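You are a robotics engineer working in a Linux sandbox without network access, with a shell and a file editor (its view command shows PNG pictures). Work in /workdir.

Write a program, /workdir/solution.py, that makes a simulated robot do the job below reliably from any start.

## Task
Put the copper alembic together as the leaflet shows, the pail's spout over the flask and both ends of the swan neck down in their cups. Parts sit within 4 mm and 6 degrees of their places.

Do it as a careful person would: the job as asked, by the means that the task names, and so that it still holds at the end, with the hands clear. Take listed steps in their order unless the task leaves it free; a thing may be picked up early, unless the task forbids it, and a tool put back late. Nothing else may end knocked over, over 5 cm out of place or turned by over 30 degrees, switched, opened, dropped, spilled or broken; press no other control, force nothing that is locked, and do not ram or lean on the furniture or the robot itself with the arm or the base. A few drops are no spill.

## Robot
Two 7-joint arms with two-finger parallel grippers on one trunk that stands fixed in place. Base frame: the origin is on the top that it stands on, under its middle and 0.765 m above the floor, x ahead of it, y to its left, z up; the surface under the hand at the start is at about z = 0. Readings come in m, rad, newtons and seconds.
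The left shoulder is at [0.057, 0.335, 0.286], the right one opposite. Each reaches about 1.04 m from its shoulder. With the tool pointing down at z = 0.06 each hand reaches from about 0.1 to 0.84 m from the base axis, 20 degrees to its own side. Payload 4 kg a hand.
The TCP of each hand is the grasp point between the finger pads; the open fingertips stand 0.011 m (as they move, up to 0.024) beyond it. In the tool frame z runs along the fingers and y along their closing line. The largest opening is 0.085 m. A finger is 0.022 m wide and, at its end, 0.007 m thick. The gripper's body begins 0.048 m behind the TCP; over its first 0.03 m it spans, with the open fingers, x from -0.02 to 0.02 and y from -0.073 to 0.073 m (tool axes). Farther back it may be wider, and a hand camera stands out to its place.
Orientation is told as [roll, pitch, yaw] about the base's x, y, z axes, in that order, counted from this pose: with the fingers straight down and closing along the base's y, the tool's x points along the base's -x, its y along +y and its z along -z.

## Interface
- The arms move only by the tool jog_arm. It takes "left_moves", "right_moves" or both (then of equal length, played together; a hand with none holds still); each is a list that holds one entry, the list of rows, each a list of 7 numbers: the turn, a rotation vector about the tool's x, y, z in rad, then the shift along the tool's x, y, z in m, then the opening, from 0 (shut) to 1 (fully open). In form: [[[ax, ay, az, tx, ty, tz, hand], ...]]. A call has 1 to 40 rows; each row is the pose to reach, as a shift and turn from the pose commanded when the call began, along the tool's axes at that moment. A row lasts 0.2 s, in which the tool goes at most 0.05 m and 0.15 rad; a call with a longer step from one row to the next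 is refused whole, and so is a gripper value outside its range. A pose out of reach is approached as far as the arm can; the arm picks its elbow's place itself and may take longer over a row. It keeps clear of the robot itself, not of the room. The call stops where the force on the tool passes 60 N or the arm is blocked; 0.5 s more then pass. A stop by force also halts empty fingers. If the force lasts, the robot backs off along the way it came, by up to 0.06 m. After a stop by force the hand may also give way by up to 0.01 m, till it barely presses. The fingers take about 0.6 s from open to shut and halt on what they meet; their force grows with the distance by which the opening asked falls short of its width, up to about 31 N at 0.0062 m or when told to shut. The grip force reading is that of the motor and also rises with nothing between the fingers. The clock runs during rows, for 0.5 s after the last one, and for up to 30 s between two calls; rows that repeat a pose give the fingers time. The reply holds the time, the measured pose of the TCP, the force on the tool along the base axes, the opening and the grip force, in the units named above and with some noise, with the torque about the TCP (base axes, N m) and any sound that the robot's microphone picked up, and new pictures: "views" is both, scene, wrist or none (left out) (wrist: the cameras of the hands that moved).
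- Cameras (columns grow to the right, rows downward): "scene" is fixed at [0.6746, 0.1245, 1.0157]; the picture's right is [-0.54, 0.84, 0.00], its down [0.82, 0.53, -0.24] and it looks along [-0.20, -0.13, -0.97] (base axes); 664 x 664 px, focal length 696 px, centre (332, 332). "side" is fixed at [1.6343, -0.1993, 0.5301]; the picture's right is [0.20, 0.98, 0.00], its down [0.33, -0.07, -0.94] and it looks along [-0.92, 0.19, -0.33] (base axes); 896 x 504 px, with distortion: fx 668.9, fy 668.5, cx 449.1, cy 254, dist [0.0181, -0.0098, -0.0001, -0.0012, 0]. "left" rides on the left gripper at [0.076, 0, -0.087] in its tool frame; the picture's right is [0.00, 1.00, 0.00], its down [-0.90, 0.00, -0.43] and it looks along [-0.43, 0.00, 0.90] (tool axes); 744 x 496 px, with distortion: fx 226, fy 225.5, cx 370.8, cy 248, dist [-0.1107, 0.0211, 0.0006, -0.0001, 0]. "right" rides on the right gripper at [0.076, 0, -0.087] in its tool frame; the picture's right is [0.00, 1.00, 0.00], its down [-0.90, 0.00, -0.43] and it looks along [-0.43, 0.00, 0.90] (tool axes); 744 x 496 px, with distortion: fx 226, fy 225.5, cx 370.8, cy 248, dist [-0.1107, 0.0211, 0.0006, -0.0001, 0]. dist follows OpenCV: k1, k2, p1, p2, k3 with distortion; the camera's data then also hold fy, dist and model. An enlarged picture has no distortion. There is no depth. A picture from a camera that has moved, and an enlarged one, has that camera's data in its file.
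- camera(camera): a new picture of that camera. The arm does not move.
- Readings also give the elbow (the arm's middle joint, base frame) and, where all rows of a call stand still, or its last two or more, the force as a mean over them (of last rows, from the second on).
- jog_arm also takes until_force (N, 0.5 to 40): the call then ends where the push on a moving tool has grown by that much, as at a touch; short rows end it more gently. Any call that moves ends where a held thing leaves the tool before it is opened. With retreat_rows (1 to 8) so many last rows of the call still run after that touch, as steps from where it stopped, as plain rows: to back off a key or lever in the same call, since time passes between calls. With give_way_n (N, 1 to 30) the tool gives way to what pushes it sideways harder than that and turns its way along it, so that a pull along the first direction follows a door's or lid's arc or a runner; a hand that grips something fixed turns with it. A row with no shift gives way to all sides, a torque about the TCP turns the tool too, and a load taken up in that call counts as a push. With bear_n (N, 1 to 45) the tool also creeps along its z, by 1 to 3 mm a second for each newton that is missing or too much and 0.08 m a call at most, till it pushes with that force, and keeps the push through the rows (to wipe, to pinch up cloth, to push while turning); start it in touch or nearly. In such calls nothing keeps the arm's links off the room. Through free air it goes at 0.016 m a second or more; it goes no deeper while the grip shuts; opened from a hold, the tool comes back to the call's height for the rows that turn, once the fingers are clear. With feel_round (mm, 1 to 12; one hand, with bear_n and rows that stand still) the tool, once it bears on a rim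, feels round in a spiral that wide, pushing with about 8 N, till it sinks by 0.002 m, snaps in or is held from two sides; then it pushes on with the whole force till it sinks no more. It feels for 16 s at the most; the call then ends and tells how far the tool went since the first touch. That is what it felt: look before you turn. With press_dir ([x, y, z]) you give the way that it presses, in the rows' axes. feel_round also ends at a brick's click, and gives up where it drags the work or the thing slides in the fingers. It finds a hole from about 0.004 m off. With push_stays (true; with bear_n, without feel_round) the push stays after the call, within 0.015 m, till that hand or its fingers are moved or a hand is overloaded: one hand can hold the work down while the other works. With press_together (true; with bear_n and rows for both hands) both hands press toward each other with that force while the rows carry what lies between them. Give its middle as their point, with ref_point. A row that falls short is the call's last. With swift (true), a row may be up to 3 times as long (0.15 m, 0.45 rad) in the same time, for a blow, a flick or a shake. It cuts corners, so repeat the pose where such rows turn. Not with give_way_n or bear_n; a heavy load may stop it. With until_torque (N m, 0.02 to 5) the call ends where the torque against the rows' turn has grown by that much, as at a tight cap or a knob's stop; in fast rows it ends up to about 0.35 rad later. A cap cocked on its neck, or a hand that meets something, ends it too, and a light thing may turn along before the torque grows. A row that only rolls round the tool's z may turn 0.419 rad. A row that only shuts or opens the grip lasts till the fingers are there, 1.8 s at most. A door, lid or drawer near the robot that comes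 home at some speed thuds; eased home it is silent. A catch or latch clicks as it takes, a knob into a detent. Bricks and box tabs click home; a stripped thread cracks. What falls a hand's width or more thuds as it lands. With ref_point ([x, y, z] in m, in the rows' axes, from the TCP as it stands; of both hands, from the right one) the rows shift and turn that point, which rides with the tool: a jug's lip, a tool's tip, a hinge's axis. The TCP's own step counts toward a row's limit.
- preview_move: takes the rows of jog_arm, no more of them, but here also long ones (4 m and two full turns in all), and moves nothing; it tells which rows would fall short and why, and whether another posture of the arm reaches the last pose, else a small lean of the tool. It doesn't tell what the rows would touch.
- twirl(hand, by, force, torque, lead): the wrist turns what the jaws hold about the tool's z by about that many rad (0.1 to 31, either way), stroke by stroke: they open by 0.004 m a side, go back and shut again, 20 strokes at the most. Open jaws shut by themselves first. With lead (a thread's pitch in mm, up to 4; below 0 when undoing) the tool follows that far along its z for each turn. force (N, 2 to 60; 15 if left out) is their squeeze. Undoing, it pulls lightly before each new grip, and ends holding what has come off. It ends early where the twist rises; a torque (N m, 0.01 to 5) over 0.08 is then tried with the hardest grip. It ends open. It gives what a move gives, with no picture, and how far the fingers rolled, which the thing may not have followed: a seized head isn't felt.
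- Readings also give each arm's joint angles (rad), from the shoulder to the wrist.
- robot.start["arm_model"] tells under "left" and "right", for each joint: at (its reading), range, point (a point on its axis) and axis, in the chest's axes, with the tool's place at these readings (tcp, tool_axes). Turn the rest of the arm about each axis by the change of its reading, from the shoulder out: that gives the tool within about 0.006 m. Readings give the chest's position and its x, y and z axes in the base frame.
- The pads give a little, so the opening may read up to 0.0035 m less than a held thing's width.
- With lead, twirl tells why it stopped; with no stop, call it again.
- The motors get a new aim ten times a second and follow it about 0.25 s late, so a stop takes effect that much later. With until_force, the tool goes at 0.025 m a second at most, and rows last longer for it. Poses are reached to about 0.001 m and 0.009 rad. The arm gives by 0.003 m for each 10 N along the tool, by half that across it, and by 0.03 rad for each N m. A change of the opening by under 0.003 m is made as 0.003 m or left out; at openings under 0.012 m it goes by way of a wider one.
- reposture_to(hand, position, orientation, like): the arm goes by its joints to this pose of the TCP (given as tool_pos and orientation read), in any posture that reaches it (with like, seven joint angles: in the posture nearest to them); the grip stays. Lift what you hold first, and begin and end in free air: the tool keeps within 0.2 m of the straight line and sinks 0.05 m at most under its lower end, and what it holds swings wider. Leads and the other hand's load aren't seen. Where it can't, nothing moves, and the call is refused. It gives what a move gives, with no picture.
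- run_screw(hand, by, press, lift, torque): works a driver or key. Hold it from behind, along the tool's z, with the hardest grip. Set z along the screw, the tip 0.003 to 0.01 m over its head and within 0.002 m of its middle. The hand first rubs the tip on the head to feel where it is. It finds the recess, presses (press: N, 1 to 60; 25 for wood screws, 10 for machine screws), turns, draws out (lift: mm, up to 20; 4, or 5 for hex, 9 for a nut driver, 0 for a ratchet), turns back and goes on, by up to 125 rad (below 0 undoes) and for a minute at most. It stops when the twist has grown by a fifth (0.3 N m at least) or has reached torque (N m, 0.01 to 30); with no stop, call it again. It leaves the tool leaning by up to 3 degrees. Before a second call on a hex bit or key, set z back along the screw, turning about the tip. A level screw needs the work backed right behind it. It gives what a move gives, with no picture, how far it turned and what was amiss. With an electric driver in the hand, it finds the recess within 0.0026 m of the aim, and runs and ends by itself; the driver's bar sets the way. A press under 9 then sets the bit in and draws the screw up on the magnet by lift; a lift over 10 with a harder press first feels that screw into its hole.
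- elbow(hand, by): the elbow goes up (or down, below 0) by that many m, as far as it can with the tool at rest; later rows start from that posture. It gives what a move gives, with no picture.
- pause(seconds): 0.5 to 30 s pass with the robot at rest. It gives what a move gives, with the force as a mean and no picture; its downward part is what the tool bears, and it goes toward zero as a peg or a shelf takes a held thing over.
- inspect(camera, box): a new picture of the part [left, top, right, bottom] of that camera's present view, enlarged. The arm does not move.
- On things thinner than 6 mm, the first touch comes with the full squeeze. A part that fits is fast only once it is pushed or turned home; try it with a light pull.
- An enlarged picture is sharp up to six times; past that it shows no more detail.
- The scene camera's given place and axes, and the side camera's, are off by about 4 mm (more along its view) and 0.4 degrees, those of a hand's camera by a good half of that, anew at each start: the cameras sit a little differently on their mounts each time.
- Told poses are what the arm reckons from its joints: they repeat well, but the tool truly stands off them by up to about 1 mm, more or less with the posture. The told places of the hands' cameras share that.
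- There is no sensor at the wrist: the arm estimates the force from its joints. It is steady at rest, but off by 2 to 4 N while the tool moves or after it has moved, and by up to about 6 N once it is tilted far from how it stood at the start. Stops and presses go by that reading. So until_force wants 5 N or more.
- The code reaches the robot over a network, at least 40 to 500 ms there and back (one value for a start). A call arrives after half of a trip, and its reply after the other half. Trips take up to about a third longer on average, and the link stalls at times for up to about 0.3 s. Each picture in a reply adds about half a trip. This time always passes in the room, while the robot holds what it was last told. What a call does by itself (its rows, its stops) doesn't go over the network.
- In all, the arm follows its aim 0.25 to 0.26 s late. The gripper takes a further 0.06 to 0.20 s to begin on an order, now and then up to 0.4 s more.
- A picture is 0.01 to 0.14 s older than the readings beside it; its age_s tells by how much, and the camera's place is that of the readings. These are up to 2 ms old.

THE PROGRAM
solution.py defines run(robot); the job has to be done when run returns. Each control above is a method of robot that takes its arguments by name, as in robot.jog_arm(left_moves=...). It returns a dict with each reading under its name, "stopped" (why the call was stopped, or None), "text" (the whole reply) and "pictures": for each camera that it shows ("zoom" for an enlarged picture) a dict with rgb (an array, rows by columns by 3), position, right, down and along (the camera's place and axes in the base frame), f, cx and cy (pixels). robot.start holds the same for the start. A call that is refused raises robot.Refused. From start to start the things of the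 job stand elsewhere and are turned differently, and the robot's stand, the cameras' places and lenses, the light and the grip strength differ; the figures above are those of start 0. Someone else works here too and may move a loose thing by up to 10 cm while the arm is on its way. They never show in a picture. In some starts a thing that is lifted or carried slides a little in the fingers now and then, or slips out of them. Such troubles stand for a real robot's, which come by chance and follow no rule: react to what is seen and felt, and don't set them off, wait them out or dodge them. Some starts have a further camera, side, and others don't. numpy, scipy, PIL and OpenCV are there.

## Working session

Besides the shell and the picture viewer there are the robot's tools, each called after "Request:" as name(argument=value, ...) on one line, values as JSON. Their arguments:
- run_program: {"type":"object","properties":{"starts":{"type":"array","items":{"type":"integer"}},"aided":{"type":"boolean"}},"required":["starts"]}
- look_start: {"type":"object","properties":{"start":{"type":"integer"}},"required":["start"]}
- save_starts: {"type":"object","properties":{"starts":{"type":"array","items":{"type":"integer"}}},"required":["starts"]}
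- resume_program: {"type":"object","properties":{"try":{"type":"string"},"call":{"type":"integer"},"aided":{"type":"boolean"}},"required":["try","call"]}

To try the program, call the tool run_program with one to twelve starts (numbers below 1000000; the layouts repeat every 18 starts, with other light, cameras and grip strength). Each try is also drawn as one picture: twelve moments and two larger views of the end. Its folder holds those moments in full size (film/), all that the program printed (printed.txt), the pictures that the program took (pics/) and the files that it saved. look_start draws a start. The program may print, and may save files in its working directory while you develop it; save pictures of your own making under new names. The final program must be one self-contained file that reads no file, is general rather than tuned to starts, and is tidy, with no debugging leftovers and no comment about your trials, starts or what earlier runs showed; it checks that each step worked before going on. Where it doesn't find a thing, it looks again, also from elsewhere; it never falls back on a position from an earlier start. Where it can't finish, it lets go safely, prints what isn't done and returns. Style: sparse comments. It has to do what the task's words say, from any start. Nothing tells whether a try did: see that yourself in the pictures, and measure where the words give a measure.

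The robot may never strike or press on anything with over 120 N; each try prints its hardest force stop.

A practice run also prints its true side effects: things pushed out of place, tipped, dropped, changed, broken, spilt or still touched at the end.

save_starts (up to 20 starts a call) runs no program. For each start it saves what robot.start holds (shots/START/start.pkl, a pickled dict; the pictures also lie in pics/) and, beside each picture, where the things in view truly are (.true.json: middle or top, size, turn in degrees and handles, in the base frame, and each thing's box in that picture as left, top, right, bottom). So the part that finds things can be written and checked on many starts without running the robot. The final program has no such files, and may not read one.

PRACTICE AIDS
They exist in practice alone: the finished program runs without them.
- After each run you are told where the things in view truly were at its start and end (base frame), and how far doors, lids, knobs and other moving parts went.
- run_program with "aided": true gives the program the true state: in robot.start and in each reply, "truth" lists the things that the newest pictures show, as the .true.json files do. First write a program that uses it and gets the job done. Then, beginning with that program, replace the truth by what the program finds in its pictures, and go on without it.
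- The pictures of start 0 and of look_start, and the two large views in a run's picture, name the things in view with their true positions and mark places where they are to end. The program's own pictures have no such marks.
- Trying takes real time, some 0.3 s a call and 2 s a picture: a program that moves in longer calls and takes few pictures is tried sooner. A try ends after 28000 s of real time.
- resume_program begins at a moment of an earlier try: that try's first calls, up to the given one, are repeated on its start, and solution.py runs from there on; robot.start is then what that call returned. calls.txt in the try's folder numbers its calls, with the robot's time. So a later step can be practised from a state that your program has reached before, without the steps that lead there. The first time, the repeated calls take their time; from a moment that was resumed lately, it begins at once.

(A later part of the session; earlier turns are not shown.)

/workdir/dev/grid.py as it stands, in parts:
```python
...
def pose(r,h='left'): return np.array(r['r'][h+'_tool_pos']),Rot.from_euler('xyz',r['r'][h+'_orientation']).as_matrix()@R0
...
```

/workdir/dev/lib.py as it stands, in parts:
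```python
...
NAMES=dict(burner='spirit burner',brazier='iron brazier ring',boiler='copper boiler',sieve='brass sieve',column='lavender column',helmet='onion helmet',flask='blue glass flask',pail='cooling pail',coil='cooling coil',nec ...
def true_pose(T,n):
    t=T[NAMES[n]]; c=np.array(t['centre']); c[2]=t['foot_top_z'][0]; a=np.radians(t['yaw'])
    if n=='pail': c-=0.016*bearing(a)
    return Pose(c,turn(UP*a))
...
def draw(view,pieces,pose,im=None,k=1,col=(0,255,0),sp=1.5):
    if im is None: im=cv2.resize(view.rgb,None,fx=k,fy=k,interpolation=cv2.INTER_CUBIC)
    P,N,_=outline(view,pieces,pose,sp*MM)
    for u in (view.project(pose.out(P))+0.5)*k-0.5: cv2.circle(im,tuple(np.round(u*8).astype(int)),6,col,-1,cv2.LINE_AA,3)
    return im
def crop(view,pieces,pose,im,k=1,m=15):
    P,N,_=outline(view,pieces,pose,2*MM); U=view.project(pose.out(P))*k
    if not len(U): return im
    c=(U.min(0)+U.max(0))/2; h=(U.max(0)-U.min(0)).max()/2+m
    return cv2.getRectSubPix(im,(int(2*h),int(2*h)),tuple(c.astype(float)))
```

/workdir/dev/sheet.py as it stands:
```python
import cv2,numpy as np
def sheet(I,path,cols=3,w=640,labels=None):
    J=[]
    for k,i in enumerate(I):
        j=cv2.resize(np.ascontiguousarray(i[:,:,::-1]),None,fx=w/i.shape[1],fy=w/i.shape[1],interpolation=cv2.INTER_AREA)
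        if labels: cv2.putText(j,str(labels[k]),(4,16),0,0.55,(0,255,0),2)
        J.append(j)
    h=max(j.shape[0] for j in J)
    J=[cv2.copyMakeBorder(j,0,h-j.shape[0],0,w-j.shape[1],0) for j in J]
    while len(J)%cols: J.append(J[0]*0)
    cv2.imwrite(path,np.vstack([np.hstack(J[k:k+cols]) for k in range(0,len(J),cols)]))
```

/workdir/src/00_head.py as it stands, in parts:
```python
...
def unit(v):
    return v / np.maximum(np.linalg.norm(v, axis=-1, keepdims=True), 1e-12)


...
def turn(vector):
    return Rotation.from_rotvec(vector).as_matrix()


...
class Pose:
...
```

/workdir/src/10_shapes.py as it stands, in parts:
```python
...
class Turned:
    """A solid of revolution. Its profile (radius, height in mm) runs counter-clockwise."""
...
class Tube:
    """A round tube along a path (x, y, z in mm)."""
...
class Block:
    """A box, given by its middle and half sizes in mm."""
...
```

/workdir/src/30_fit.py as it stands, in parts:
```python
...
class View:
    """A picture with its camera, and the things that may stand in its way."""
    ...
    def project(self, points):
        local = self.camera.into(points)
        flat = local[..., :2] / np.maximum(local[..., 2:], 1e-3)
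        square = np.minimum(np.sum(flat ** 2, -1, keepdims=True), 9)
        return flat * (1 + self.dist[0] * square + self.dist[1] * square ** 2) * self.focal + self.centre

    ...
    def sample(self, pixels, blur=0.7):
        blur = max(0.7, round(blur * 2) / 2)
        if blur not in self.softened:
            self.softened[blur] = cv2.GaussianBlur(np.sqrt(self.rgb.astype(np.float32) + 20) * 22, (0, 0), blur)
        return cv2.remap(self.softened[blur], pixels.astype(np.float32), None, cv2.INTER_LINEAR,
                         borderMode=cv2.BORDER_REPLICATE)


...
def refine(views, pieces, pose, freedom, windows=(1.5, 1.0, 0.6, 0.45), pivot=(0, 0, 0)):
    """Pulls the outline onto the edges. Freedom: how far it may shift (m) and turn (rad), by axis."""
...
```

View /workdir/start0/pics/000_scene.png

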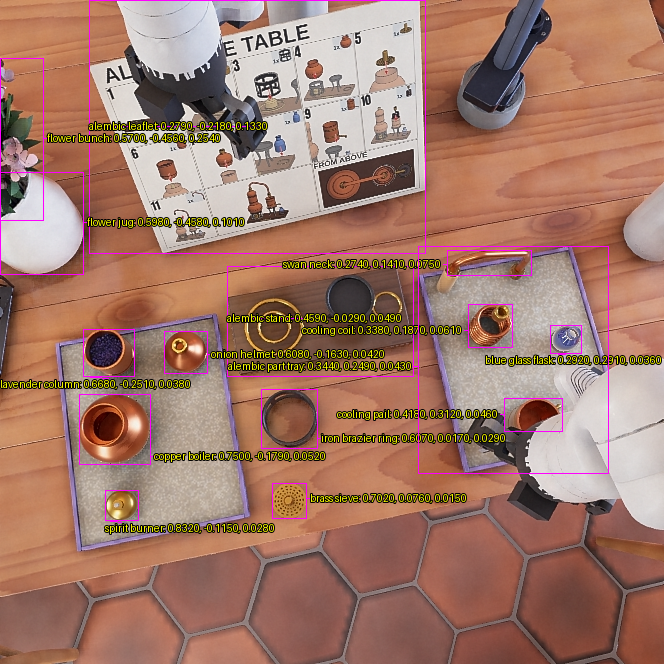

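View /workdir/start0/pics/000_side.png

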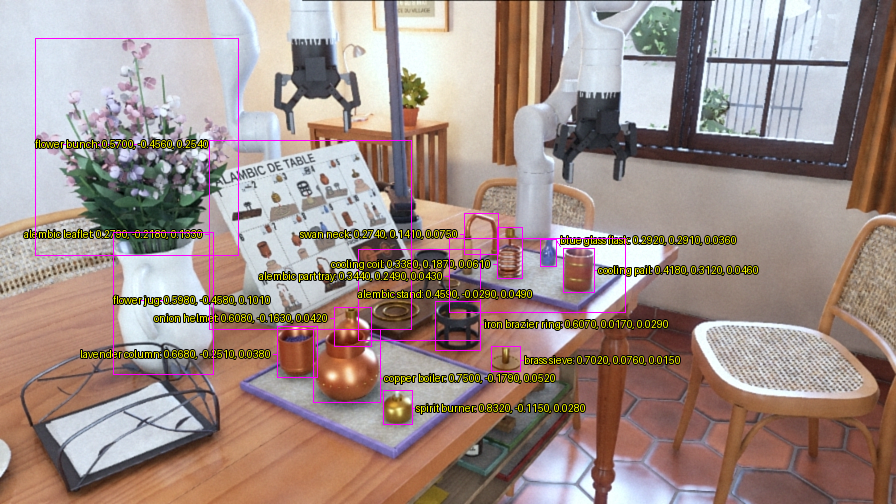

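```bash
cd /workdir && cat dev/t1.py dev/ba.py dev/grid.py | head -150; ls runs/003_start0/pics runs/007_start9; cat shots/0/pics/000_scene.true.json | head -c 3500
```

```text
exec(open('dev/lib.py').read())
R=pickle.load(open('runs/006_start12/recs.pkl','rb')); T=R[0]['truth']; by={r['tag']:r for r in R}
I=[]
import time
for n in SHAPES:
    if n=='stand': continue
    r=by['pre '+NAMES[n]]; v=View(r['pic']); p0=true_pose(T,n); t=time.time()
    p=slide(v,SHAPES[n],p0,0.006); f=refine([v],SHAPES[n],p,np.array([5*MM]*3+[0,0,0.05]))
    print(n,tcp_of(r['r'],'left').R.T@(f.pose.p-p0.p)*1e3,round(f.match,2),round(f.seen,2),round(time.time()-t,2))
    I.append(crop(v,SHAPES[n],f.pose,draw(v,SHAPES[n],f.pose,k=2),2))
sheet(I,'view/a.png',4,480)
exec(open('dev/lib.py').read())
from scipy.optimize import least_squares
R=pickle.load(open('runs/007_start9/recs.pkl','rb')); T=R[0]['truth']
# camera from burner, sieve, helmet, brazier, boiler, flask bearings
obs=[]
for r in R[18:]:
    n={v:k for k,v in NAMES.items()}[r['tag']]
    if n in('neck','coil'): continue
    v=View(r['pic']); p0=true_pose(T,n); p=slide(v,SHAPES[n],p0,0.006); f=refine([v],SHAPES[n],p,np.array([1*MM]*3+[0,0,0.05]))
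    top=SHAPES[n][0].profile[:,1].max()*UP*0.7
    obs.append((n,v,v.camera.into(f.pose.out(top)),f.match,p0.out(top)))
def res(x):
    o=[]
    for n,v,c,m,t in obs:
        C=v.camera@Pose(x[:3],turn(x[3:6])); q=C.into(t); o+=list((q/q[2]*c[2]-c)[:2]*1e3*(m>0.55))
    return np.r_[o,x[:3]/0.003,x[3:]/0.005]
s=least_squares(res,np.zeros(6),loss='soft_l1',f_scale=0.5,x_scale=1e-3); print(s.x*1e3)
for (n,v,c,m,t),e in zip(obs,s.fun.reshape(-1,2)): print(n,round(m,2),e,end='|')
np.save('dev/cam9.npy',s.x)
C=Pose(s.x[:3],turn(s.x[3:6]))
def evid(views,centres,rs,zs):
    E=np.zeros((len(zs),len(rs))); a=np.linspace(0,2*np.pi,120,False); rad=np.stack([np.cos(a),np.sin(a),0*a],1)
    for v,c in zip(views,centres):
        for i,z in enumerate(zs):
            P=c+rs[:,None,None]*rad+z*UP; U=v.project(P); t=v.project(P+np.cross(UP,rad)*1e-4)-U; N=unit(t[...,::-1]*[1,-1])
            g=np.linalg.norm(v.sample(U+N)-v.sample(U-N),axis=2); E[i]+=(g/(g+15)).mean(1)
    return E/len(views)
def centre(v,c,rings):
    P=[Turned([(0,z-0.5),(r,z-0.5),(r,z),(0,z)],[(r,z)],clear=True) for r,z in rings]
    p=slide(v,P,Pose(c),0.002); return refine([v],P,p,np.array([1*MM,1*MM,0,0,0,0])).pose.p
I=[];L=[]
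st=true_pose(T,'stand')
for n,idx,c,ring,rr,zz in [('ring',[4,5,6,7],st.out([-0.068,0,0]),(43,22),(18,46),(12,28)),('dish',[8,9,10,11],st.out([0.044,0,0]),(34,98),(20,48),(86,102)),('fl',[12,13,14],st.out([0.102,0,0]),(22,22),(10,38),(12,28)),
   ('pail',[22,23,24,25],None,(29,75),(12,40),(63,79)),('column',[38,39,40,41],None,(29,60),(12,40),(48,64)),('brazier',[50,51,52,53],None,(38,58),(20,48),(44,60)),('boiler',[54,55,56,57],None,(28,88),(12,40),(64,92)),('helmet',[42,43,44,45],None,(9.5,68),(0,28),(56,72)),('coil',[19,20,21],None,(9.5,105),(0,28),(92,108))]:
    if c is None: c=true_pose(T,n).p
    vs=[View(R[i]['pic']) for i in idx]
    for v in vs: v.camera=v.camera@C
    cs=[centre(v,c,[ring]) for v in vs]; print(n,[st.into(x)[:2]*1e3 if n in('ring','dish','fl') else (x-c)[:2]*1e3 for x in cs])
    rs=np.arange(*rr,0.1)*MM; zs=np.arange(*zz,0.2)[::-1]*MM
    E=evid(vs,cs,rs,zs); im=cv2.applyColorMap(np.uint8(np.clip(E/0.75,0,1)*255),cv2.COLORMAP_INFERNO)[:,:,::-1]; im=cv2.resize(im,None,fx=2.2,fy=4.4)
    for r in range(rr[0],rr[1],2): cv2.putText(im,str(r),(int((r-rr[0])*22),im.shape[0]-3),0,0.4,(0,255,0),1); cv2.line(im,(int((r-rr[0])*22),im.shape[0]),(int((r-rr[0])*22),im.shape[0]-25),(0,255,0))
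    for z in range(zz[0],zz[1],2): cv2.putText(im,'_'+str(z),(0,int((zz[1]-z)*22)-4),0,0.4,(0,255,0),1)
    pk=(ndimage.maximum_filter(E,(9,9))==E)&(E>0.27); print('   ',[(round(rs[j]*1e3,1).item(),round(zs[i]*1e3,1).item(),round(E[i,j],2).item()) for i,j in zip(*np.nonzero(pk))])
    I.append(im);L.append(n)
sheet(I,'view/a.png',3,616,L)
import sys; sys.path.insert(0,'dev')
from sheet import *; import pickle
from scipy.spatial.transform import Rotation as Rot
R0=np.diag([-1.,1,-1])
R=pickle.load(open('runs/006_start12/recs.pkl','rb')); T=R[0]['truth']
def pose(r,h='left'): return np.array(r['r'][h+'_tool_pos']),Rot.from_euler('xyz',r['r'][h+'_orientation']).as_matrix()@R0
def proj(p,X):
    v=X-p['position']; z=v@p['along']; return np.stack([p['cx']+p['f']*(v@p['right'])/z,p['cy']+p['f']*(v@p['down'])/z],-1)
by={r['tag']:r for r in R}
out=[]
for n in sys.argv[1:]:
    c=np.array(T[n]['centre']); c[2]=T[n]['foot_top_z'][0]
    if n=='cooling pail': c[:2]-=0.016*np.array([np.cos(np.radians(T[n]['yaw'])),np.sin(np.radians(T[n]['yaw']))])
    p0,Ra=pose(by['at '+n]); r=by['show '+n]; p1,Rb=pose(r); c=p1+Rb@Ra.T@(c-p0); pic=r['pic']
    v=c-pic['position']; u=np.array([v[1],-v[0],0]); u/=np.linalg.norm(u)
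    H=T[n]['size'][2]*1000+16; W=max(T[n]['size'][0]*1000,50)+16; 
    if n=='cooling pail': W=110; c=c+u*0.018
    s=900/max(H,W)
    X,Z=np.meshgrid((np.arange(int(W*s))/s-W/2),(H-8-np.arange(int(H*s))/s))
    uv=proj(pic,c+X[...,None]*u/1e3+Z[...,None]*np.array([0,0,1e-3])).astype(np.float32)
    im=cv2.remap(pic['rgb'],uv[...,0],uv[...,1],cv2.INTER_CUBIC); g=im.copy()
    for x in range(-80,81,5):
        k=int(round((x+W/2)*s)); cv2.line(g,(k,0),(k,2000),(0,255,255) if x%10==0 else (0,160,160),1)
        if x%10==0: cv2.putText(im,str(x),(k,12),0,0.45,(0,255,0),1)
    for z in range(-5,140,5):
        k=int(round((H-8-z)*s)); cv2.line(g,(0,k),(2000,k),(0,255,255) if z%10==0 else (0,160,160),1)
        if z%10==0: cv2.putText(im,str(z),(0,k),0,0.45,(0,255,0),1)
    im=cv2.addWeighted(im,0.65,g,0.35,0); print(n,'s',s,'x0',W/2*s,'z0',(H-8)*s)
    out.append(cv2.copyMakeBorder(im,0,900-im.shape[0],0,900-im.shape[1],0))
sheet(out,'view/a.png',2,900)
runs/003_start0/pics:
000_left.json
000_left.png
000_right.json
000_right.png
000_scene.json
000_scene.png
000_side.json
000_side.png
004_scene.json
004_scene.png
005_zoom.json
005_zoom.png
006_zoom.json
006_zoom.png
007_zoom.json
007_zoom.png
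008_zoom.json
008_zoom.png
009_zoom.json
009_zoom.png
010_zoom.json
010_zoom.png
011_zoom.json
011_zoom.png
012_zoom.json
012_zoom.png
013_zoom.json
013_zoom.png
014_zoom.json
014_zoom.png
015_zoom.json
015_zoom.png
016_zoom.json
016_zoom.png
017_zoom.json
017_zoom.png

runs/007_start9:
calls.txt
film
film.png
log.txt
pics
printed.txt
recs.pkl
solution.py
{"time_s": 0.0, "things": [{"name": "alembic stand", "centre": [0.459, -0.029, 0.049], "size": [0.26, 0.12, 0.098], "yaw": 134.0, "tilt": 0, "foot_top_z": [0.0, 0.098], "box": [227, 266, 413, 376]}, {"name": "spirit burner", "centre": [0.832, -0.115, 0.028], "size": [0.04, 0.04, 0.039], "yaw": 134.0, "tilt": 0, "foot_top_z": [0.008, 0.047], "box": [105, 490, 138, 520]}, {"name": "onion helmet", "centre": [0.608, -0.163, 0.042], "size": [0.06, 0.06, 0.068], "yaw": 134.0, "tilt": 0, "foot_top_z": [0.008, 0.076], "box": [164, 331, 207, 373]}, {"name": "iron brazier ring", "centre": [0.607, 0.017, 0.029], "size": [0.076, 0.076, 0.058], "yaw": -163.0, "tilt": 0, "foot_top_z": [0.0, 0.058], "box": [261, 389, 317, 448]}, {"name": "lavender column", "centre": [0.668, -0.251, 0.038], "size": [0.057, 0.057, 0.06], "yaw": 134.0, "tilt": 0, "foot_top_z": [0.008, 0.068], "box": [83, 329, 134, 376]}, {"name": "copper boiler", "centre": [0.75, -0.179, 0.052], "size": [0.095, 0.095, 0.088], "yaw": 134.0, "tilt": 0, "foot_top_z": [0.008, 0.096], "box": [79, 394, 150, 464]}, {"name": "swan neck", "centre": [0.274, 0.141, 0.075], "size": [0.128, 0.016, 0.125], "yaw": 134.0, "tilt": 0, "foot_top_z": [0.012, 0.137], "box": [447, 250, 531, 275]}, {"name": "brass sieve", "centre": [0.702, 0.076, 0.015], "size": [0.048, 0.048, 0.029], "yaw": -84.0, "tilt": 0, "foot_top_z": [0.0, 0.029], "box": [272, 483, 306, 518]}, {"name": "cooling coil", "centre":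 [0.338, 0.187, 0.061], "size": [0.051, 0.051, 0.105], "yaw": 111.0, "tilt": 0, "foot_top_z": [0.008, 0.113], "box": [468, 304, 512, 347]}, {"name": "cooling pail", "centre": [0.418, 0.312, 0.046], "size": [0.09, 0.058, 0.075], "yaw": 152.0, "tilt": 0, "foot_top_z": [0.008, 0.083], "box": [504, 398, 562, 431]}, {"name": "blue glass flask", "centre": [0.292, 0.291, 0.036], "size": [0.036, 0.036, 0.056], "yaw": -31.0, "tilt": 0, "foot_top_z": [0.008, 0.064], "box": [550, 325, 581, 353]}, {"name": "alembic leaflet", "centre": [0.279, -0.218, 0.133], "size": [0.42, 0.193, 0.265], "yaw": 137.0, "tilt": 0, "foot_top_z": [0.0, 0.265], "box": [89, 0, 425, 253]}, {"name": "flower bunch", "centre": [0.57, -0.456, 0.254], "size": [0.321, 0.229, 0.497], "yaw": 45.0, "tilt": 0, "foot_top_z": [0.006, 0.503], "box": [0, 58, 43, 220]}, {"name": "alembic part tray", "centre": [0.344, 0.249, 0.043], "size": [0.24, 0.3, 0.086], "yaw": 134.0, "tilt": 0, "foot_top_z": [0.0, 0.086], "box": [418, 246, 608, 473]}, {"name": "flower jug", "centre": [0.598, -0.458, 0.101], "size": [0.179, 0.133, 0.201], "yaw": -5.0, "tilt": 0, "foot_top_z": [0.0, 0.201], "handles": [[0.674, -0.465, 0.14]], "box": [0, 172, 83, 274]}]}
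```

```bash
cd /workdir && cat > dev/t2.py <<'E'
from lib import *
R=pickle.load(open('/workdir/runs/007_start9/recs.pkl','rb'))
idx=[18,19,20,21,22,23,24,25,30,31,32,33]
sheet([R[i]['pic']['rgb'] for i in idx],'/workdir/view/a.png',4,490,idx)
E
cd dev && python t2.py
```

```text
(no output)
```

View /workdir/view/a.png

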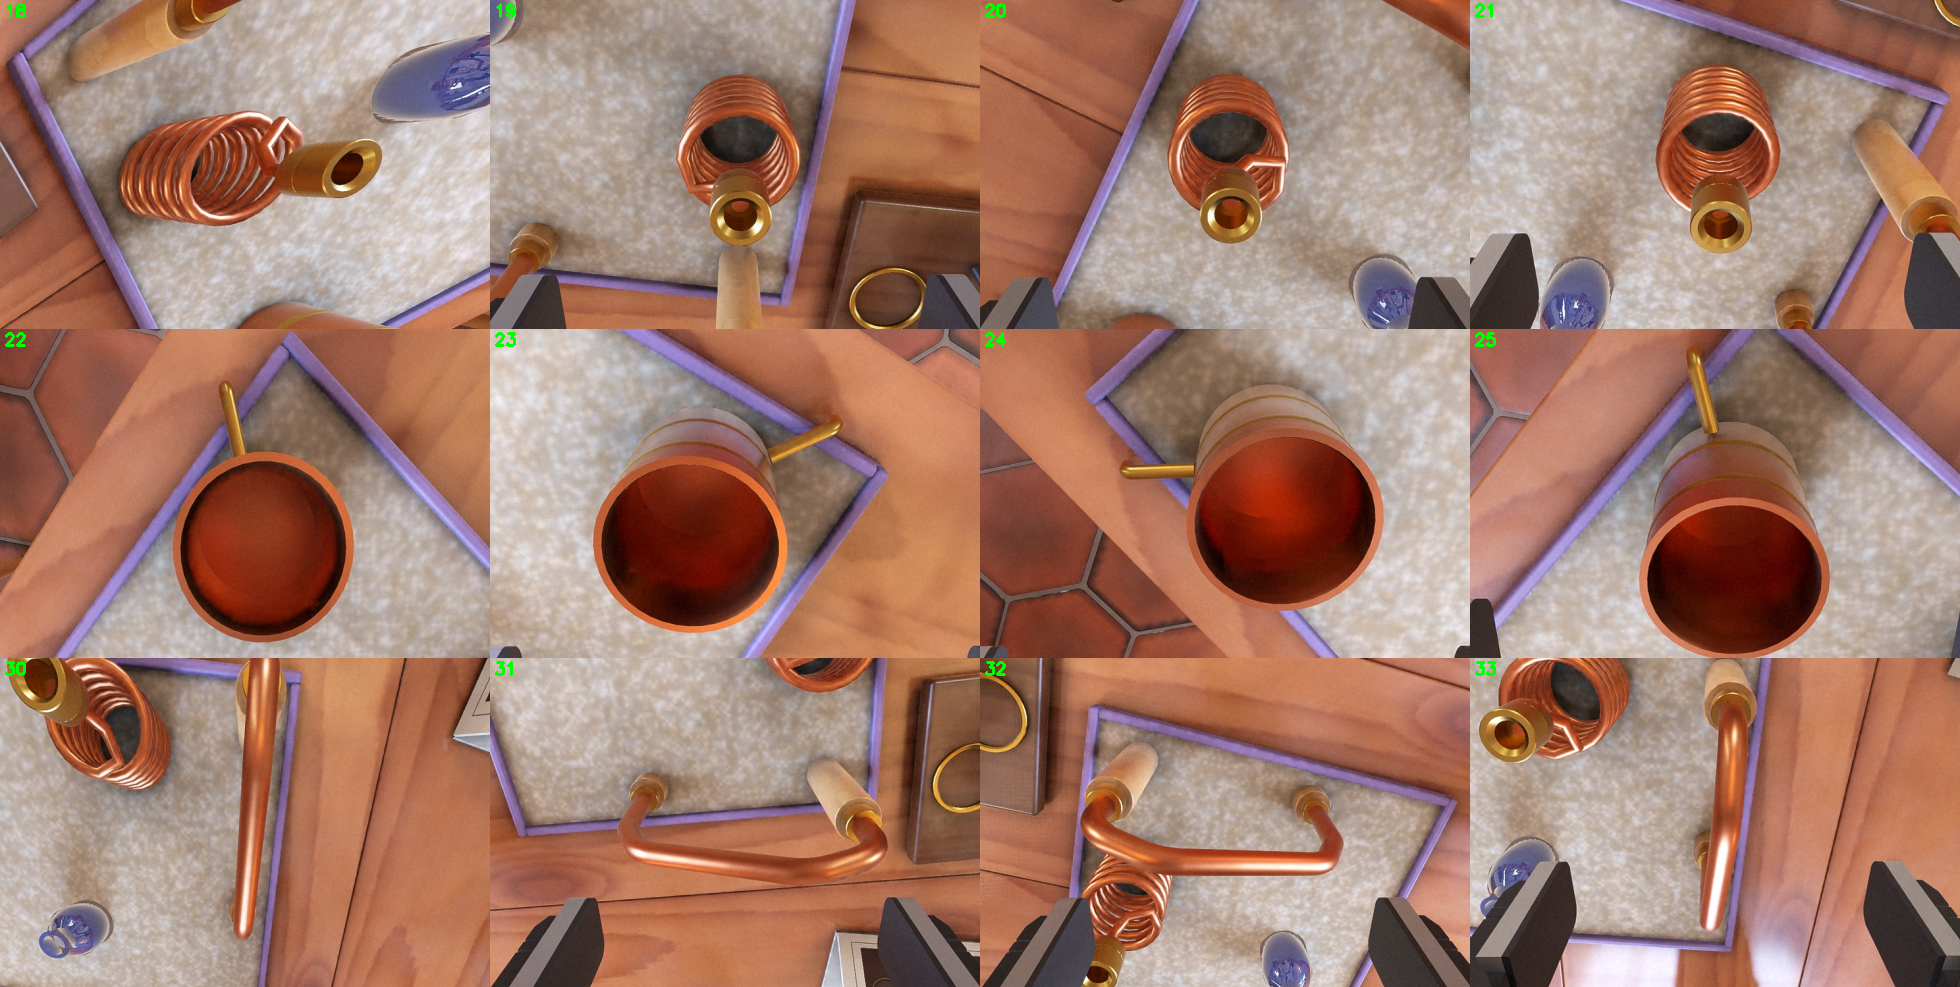

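```bash
cd /workdir && cat > dev/t2.py <<'E'
from lib import *
from PIL import Image
I=[np.array(Image.open(f'/workdir/runs/003_start0/pics/{k:03d}_zoom.png').convert('RGB')) for k in range(5,18)]
sheet(I,'/workdir/view/a.png',5,400,list(range(5,18)))
E
cd dev && python t2.py
```

```text
(no output)
```

View /workdir/view/a.png

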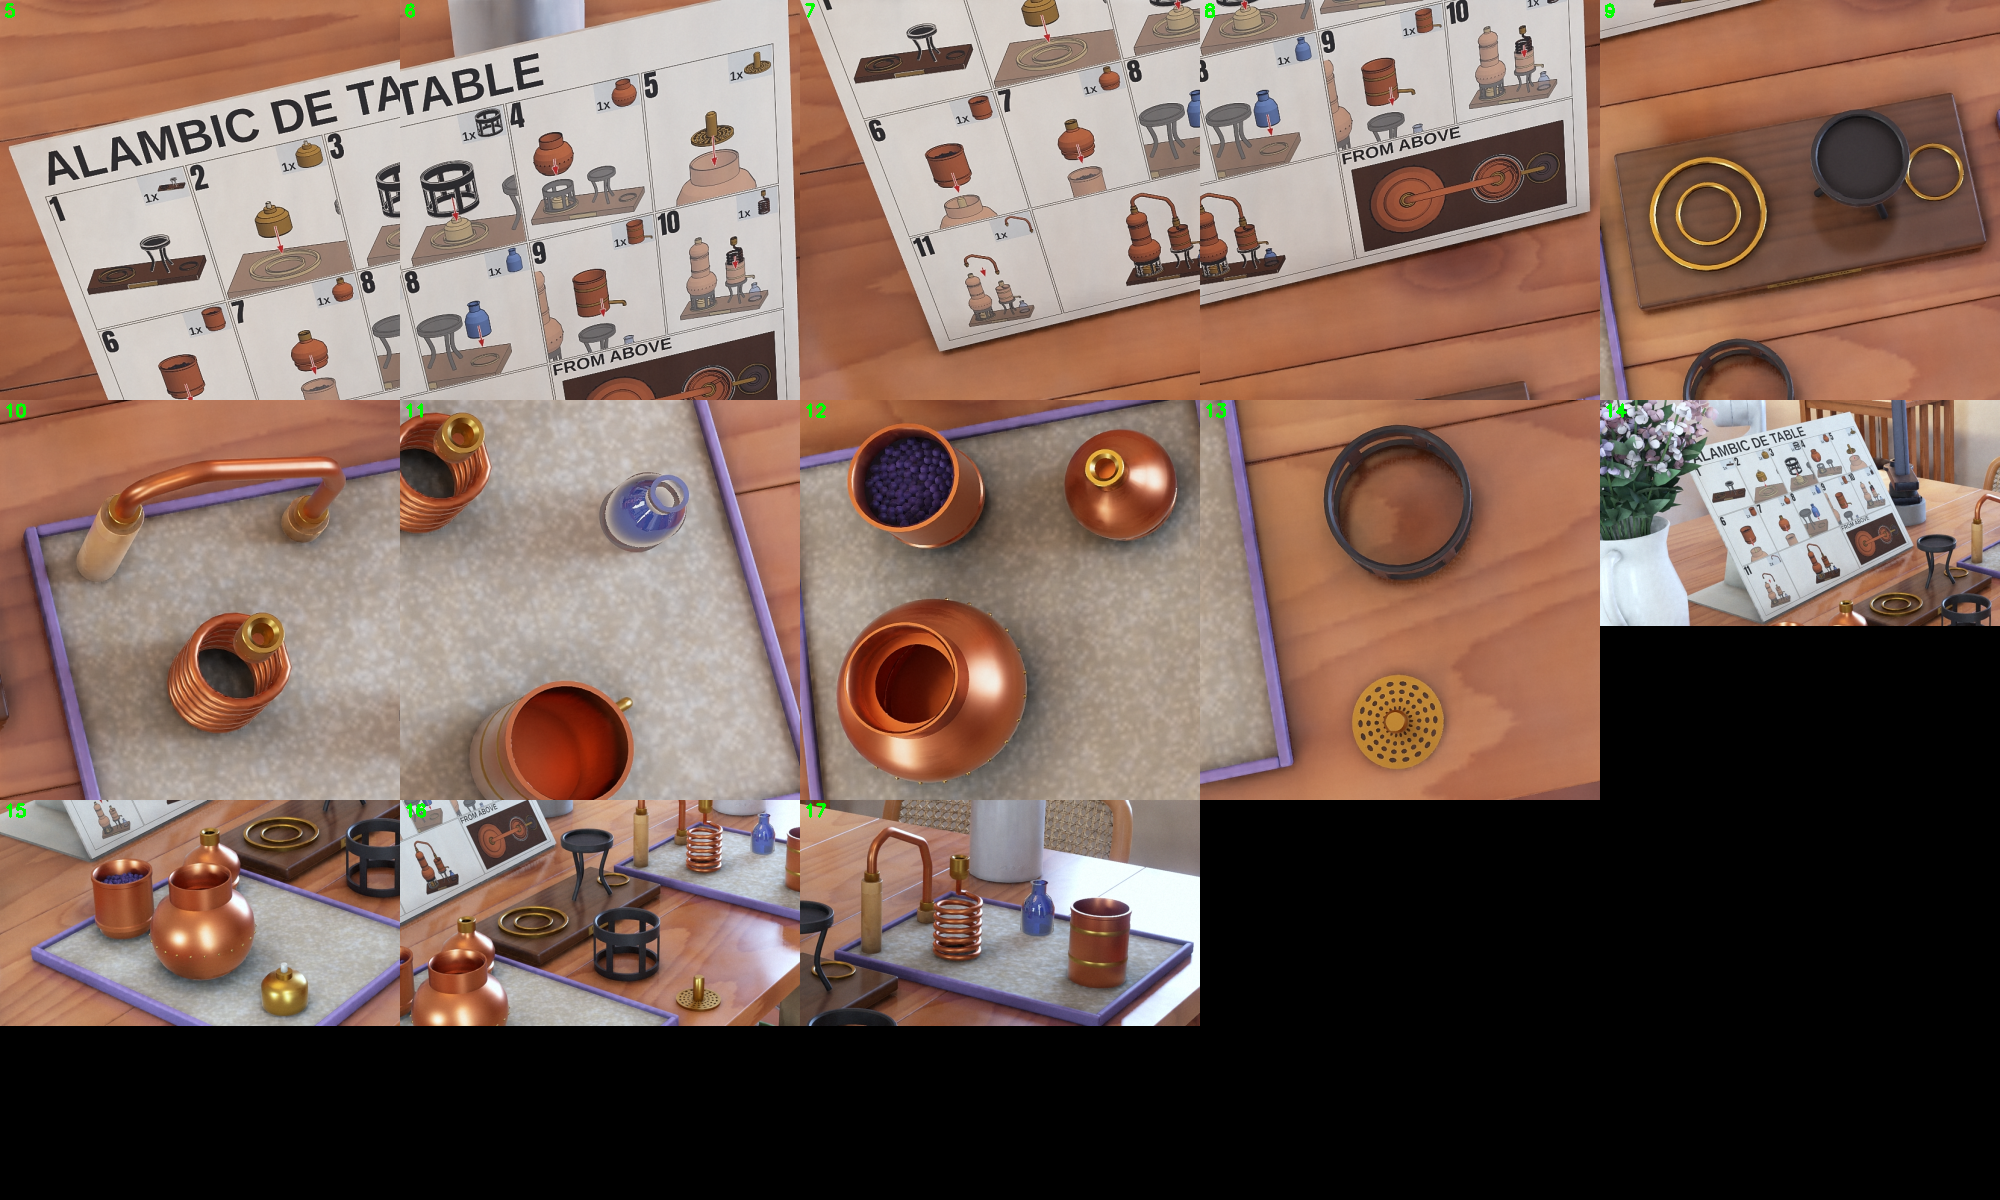

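```bash
cd /workdir && cat > src/20_parts.py <<'E'
def cup(top):
    return [(10, top - 0.4), (9.6, top), (7.5, top), (5.5, top - 2), (5.5, top - 12), (0, top - 12)]


def ring(inner, outer, low, high, at=0.0):
    profile = [(inner, low), (outer, low), (outer, high), (inner + 1, high), (inner, high - 1)]
    return Turned(profile, profile[2:], at)


def ferrule(at, tip):
    profile = [(0, 0), (2.8, 0), (4.5, 3), (4.5, 9.5), (8, 9.5), (8, 18.5), (0, 18.5)]
    return Turned([(r, z + tip) for r, z in profile], [(8, 18.5 + tip)], at)


def helix(turns):
    angle = np.linspace(-2 * np.pi * turns, 0, 200)
    return list(zip(23 * np.cos(angle), 23 * np.sin(angle), np.linspace(2.5, 57, 200)))


SHAPES = dict(
    burner=[Turned([(0, 0), (18.5, 0), (20, 2), (20, 20), (16, 25), (7, 27), (7, 32), (2.8, 32), (2.8, 39), (0, 39)],
                   [(7, 32), (2.8, 39)])],
    brazier=[Turned([(34.2, 0), (38, 0), (38, 9), (34.2, 9)]), ring(34.4, 38, 44, 58)],
    boiler=[Turned([(0, 0), (30.5, 0), (33.5, 3), (33.5, 8), (39, 8), (45, 20), (47.5, 33), (46.3, 46), (39, 60),
                    (28, 68), (28, 88), (26.8, 88), (25.5, 86), (25.5, 66), (20, 66), (20, 10), (0, 10)],
                   [(28, 88), (26.8, 88), (20, 66)])],
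    sieve=[Turned([(0, 0), (24, 0), (24, 3), (5.8, 3), (5.8, 28), (4.8, 29), (0, 29)], [(24, 3)])],
    column=[Turned([(0, 0), (23, 0), (25, 2), (25, 10), (29, 10), (29, 14), (28, 15), (28, 56), (28.8, 60), (26.8, 60),
                    (25.4, 57.5), (25.4, 44), (0, 44)], [(28.8, 60), (26.8, 60)])],
    helmet=[Turned([(0, 0), (23, 0), (25, 2), (25, 10), (28.2, 10), (28.2, 12.5), (26.5, 14), (29.5, 20), (30, 28),
                    (27, 38), (18.5, 46), (10.5, 51), (9, 55), (10, 55)] + cup(68), cup(68)[2:4])],
    flask=[Turned([(0, 0), (16, 0), (18, 2), (18, 28), (15, 37), (8, 44), (8, 54), (9.5, 56), (7, 56), (7, 50), (0, 50)],
                  [(9.5, 56), (7, 56)])],
    pail=[Turned([(0, 0), (27.5, 0), (29, 1.5), (29, 75), (26.4, 75), (26.4, 3), (0, 3)], [(29, 75), (26.4, 75)]),
          Tube([(30, 0, 14), (53, 0, 12.3), (56.5, 0, 11.2), (58, 0, 8), (58, 0, 4)], 3)],
    coil=[Turned([(0, 84), (8, 84), (10, 87)] + cup(105), cup(105)[2:4]), Tube(helix(5), 2.5)],
    neck=[ferrule(-56.2, 64), ferrule(56.2, 0),
          Tube([(x, 0, z) for x, z in [(-56.2, 83), (-56.2, 97), (-55, 102), (-52, 107.5), (-45, 113.3), (-33, 118.6),
                                       (-27, 119.6), (-21, 118.8), (38, 94.5), (43, 91.5), (47, 86), (55, 67),
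                                       (56.2, 61), (56.2, 19)]], 5)],
    stand=[ring(38.7, 43, 18, 22, -68), ring(20.7, 23.9, 18, 21.6, -68), ring(18.6, 21.9, 18, 21.8, 102.3),
           Turned([(0, 88), (34, 88), (34, 98), (30.6, 98), (29.5, 97), (29.5, 92), (0, 92)],
                  [(34, 98), (30.6, 98)], 44.2),
           Block((0, 0, 9), (130, 60, 9))])


E
cat > dev/t2.py <<'E'
from lib import *
R=pickle.load(open('/workdir/runs/007_start9/recs.pkl','rb')); T=R[0]['truth']
x=np.load('/workdir/dev/cam9.npy'); C=Pose(x[:3],turn(x[3:]))
I=[];L=[]
for i in [int(a) for a in sys.argv[1:]]:
    r=R[i]; n={v:k for k,v in NAMES.items()}[r['tag']]
    v=View(r['pic']); v.camera=v.camera@C; p0=true_pose(T,n)
    P=SHAPES[n][:1] if n=='coil' else SHAPES[n]
    f=refine([v],P,p0,np.array([1*MM]*2+[0,0,0,0.02*(n!='coil')])); print(i,n,(f.pose.p-p0.p)*1e3,round(f.match,2),round(np.degrees(p0.yaw)))
    I.append(crop(v,SHAPES[n],f.pose,draw(v,SHAPES[n],f.pose,k=2),2,25)); L.append(i)
sheet(I,'/workdir/view/a.png',3,640,L)
E
cd dev && python t2.py 18 19 20 22 23 25
```

```text
18 coil [ 0.26 -0.05 -0.  ] 0.39 134
19 coil [-0.34 -0.71  0.  ] 0.83 134
20 coil [ 0.22 -0.93 -0.  ] 0.85 134
22 pail [0.01 0.53 0.  ] 0.39 8
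23 pail [ 0.03  0.23 -0.  ] 0.46 8
25 pail [ 0.35  0.04 -0.  ] 0.48 8
```

View /workdir/view/a.png

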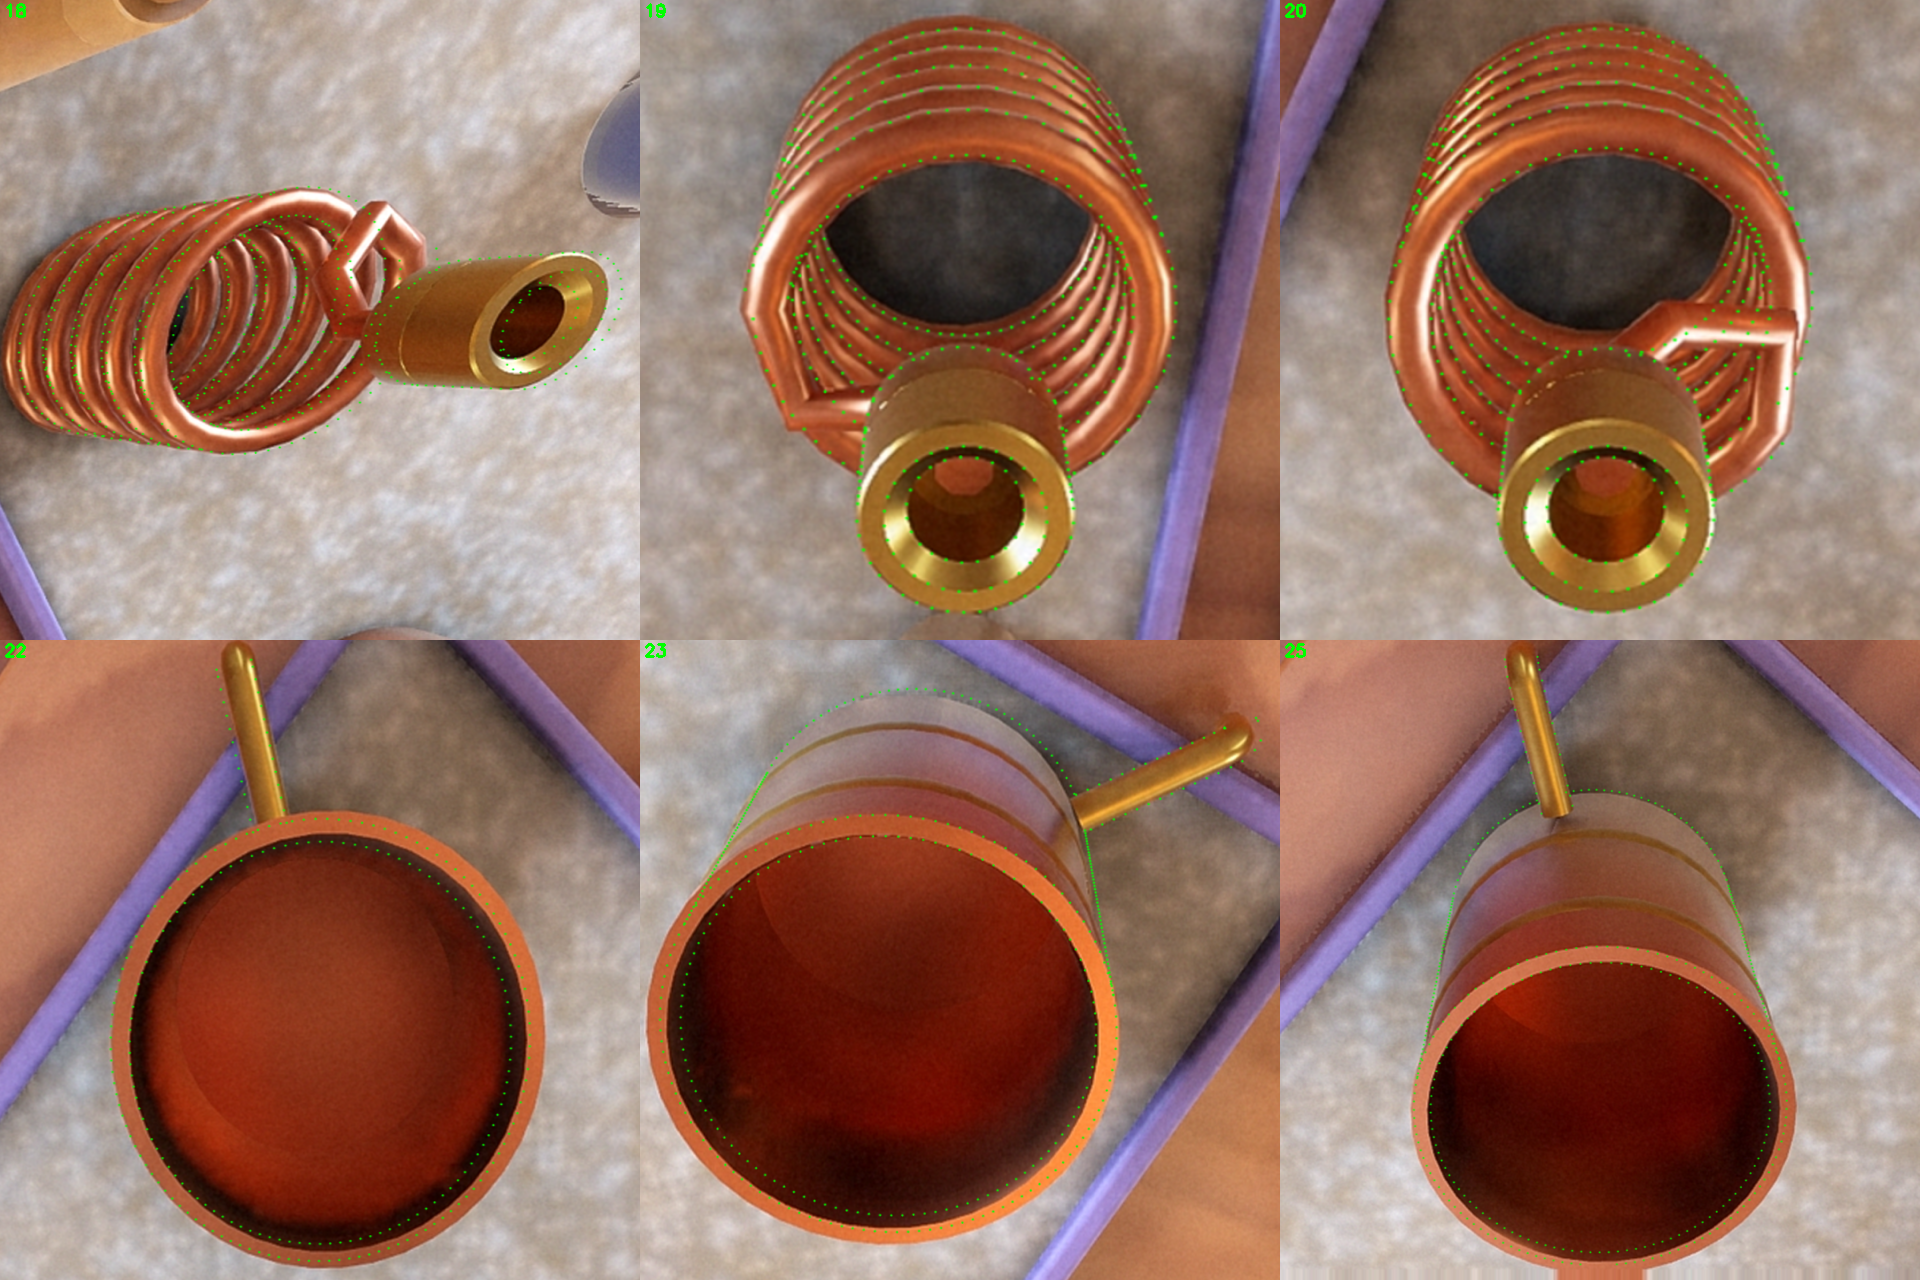

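```bash
cd /workdir && cat > dev/opt.py <<'E'
from lib import *
from scipy.optimize import minimize
R=pickle.load(open('/workdir/runs/007_start9/recs.pkl','rb')); T=R[0]['truth']
x=np.load('/workdir/dev/cam9.npy'); C=Pose(x[:3],turn(x[3:]))
def views(idx):
    V=[View(R[i]['pic']) for i in idx]
    for v in V: v.camera=v.camera@C
    return V
def ringscore(v,c,r,z,blur):
    a=np.linspace(0,2*np.pi,180,False); rad=np.stack([np.cos(a),np.sin(a),0*a],1)
    P=c+rad*r+z*UP; U=v.project(P); t=v.project(P+np.cross(UP,rad)*1e-4)-U; N=unit(t[...,::-1]*[1,-1])
    g=np.linalg.norm(v.sample((U+N*blur)[None],blur)-v.sample((U-N*blur)[None],blur),axis=2)
    return (g/(g+40)).mean()
def rings(name,idx,rr,z,c=None):
    V=views(idx); c=true_pose(T,name).p if c is None else c
    def f(x,blur):
        s=0
        for k,v in enumerate(V):
            d=x[len(rr)+1+2*k:][:2]
            s+=sum(ringscore(v,c+np.r_[d,0]*MM,r*MM,x[len(rr)]*MM,blur) for r in x[:len(rr)])
        D=x[len(rr)+1:].reshape(-1,2)
        return -s+0.1*np.sum((D-D.mean(0))**2)
    x=np.r_[rr,z,np.zeros(2*len(V))]
    for blur in (3,2,1): x=minimize(f,x,args=(blur,),method='BFGS',options=dict(eps=0.03,maxiter=60)).x
    print(name,x[:len(rr)+1],x[len(rr)+1:])
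if __name__=='__main__':
    rings('pail',[22,23,24,25],[29.9,27.4],75)
    rings('column',[38,39,40,41],[28.8,26.8],60)
    rings('boiler',[54,55,56,57],[28,25.5],88)
    rings('boiler',[54,55,56,57],[20],66)
    rings('brazier',[50,51,52,53],[38,34.4],58)
    rings('helmet',[42,43,44,45],[10,7.5],68)
    rings('coil',[18,19,20,21],[10,7.5],105)
    rings('sieve',[46,47,48,49],[24],3)
    rings('sieve',[46,47,48,49],[5.5],29)
    rings('flask',[26,27,28,29],[9.3,6.5],56)
E
cd dev && python opt.py; python t2.py 34 35 37 39 40 41 42 43 45 46 47 49; python - <<'E'
import cv2; a=cv2.imread('/workdir/view/a.png'); cv2.imwrite('/workdir/view/a.png',cv2.resize(a,None,fx=0.8,fy=0.8,interpolation=cv2.INTER_AREA))
E
```

```text
pail [29.94 27.37 75.21] [-0.2  -0.55 -0.87 -0.34 -0.38 -0.59 -0.44 -0.41]
column [28.93 26.7  60.5 ] [-0.05 -0.89  0.09 -0.29 -0.1  -0.51  0.08 -0.65]
boiler [27.32 26.18 88.5 ] [ 0.29 -0.93  0.51  0.08 -0.37 -0.93  0.36 -1.03]
boiler [19.99 65.99] [ 0.13 -0.19  0.07 -0.34  0.11 -0.28  0.15 -0.32]
brazier [37.96 33.93 57.81] [-0.07  0.06 -0.12  0.24  0.02  0.02  0.26 -0.01]
helmet [ 9.68  7.46 67.88] [-0.43 -0.41 -0.62 -0.42 -0.21 -0.14 -0.34 -0.6 ]
coil [  9.69   7.45 104.56] [ 0.52 -1.47 -0.5  -0.98  0.31 -0.66 -0.09 -0.76]
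sieve [24.19  2.98] [-0.17 -0.08 -0.02  0.11  0.22 -0.15  0.16 -0.02]
sieve [ 6.17 26.36] [-0.21 -0.14  0.1   0.06  0.18 -0.28 -0.03 -0.02]
flask [ 9.52  6.98 56.  ] [-0.03 -0.38 -0.31 -0.34  0.51 -0.68 -0.29 -0.24]
34 burner [-0.17  0.17 -0.  ] 0.9 145
35 burner [-0.76  0.03  0.  ] 0.95 145
37 burner [-0.25  0.29  0.  ] 0.97 145
39 column [ 0.05 -0.28  0.  ] 0.86 78
40 column [-0.11 -0.46  0.  ] 0.62 78
41 column [-0.05 -0.52  0.  ] 0.76 78
42 helmet [-0.36 -0.38 -0.  ] 0.73 134
43 helmet [-0.6  -0.41 -0.  ] 0.65 134
45 helmet [-0.5  -0.26 -0.  ] 0.84 134
46 sieve [-0.36  0.02  0.  ] 0.76 134
47 sieve [0.14 0.25 0.  ] 0.88 134
49 sieve [0.04 0.16 0.  ] 0.76 134
```

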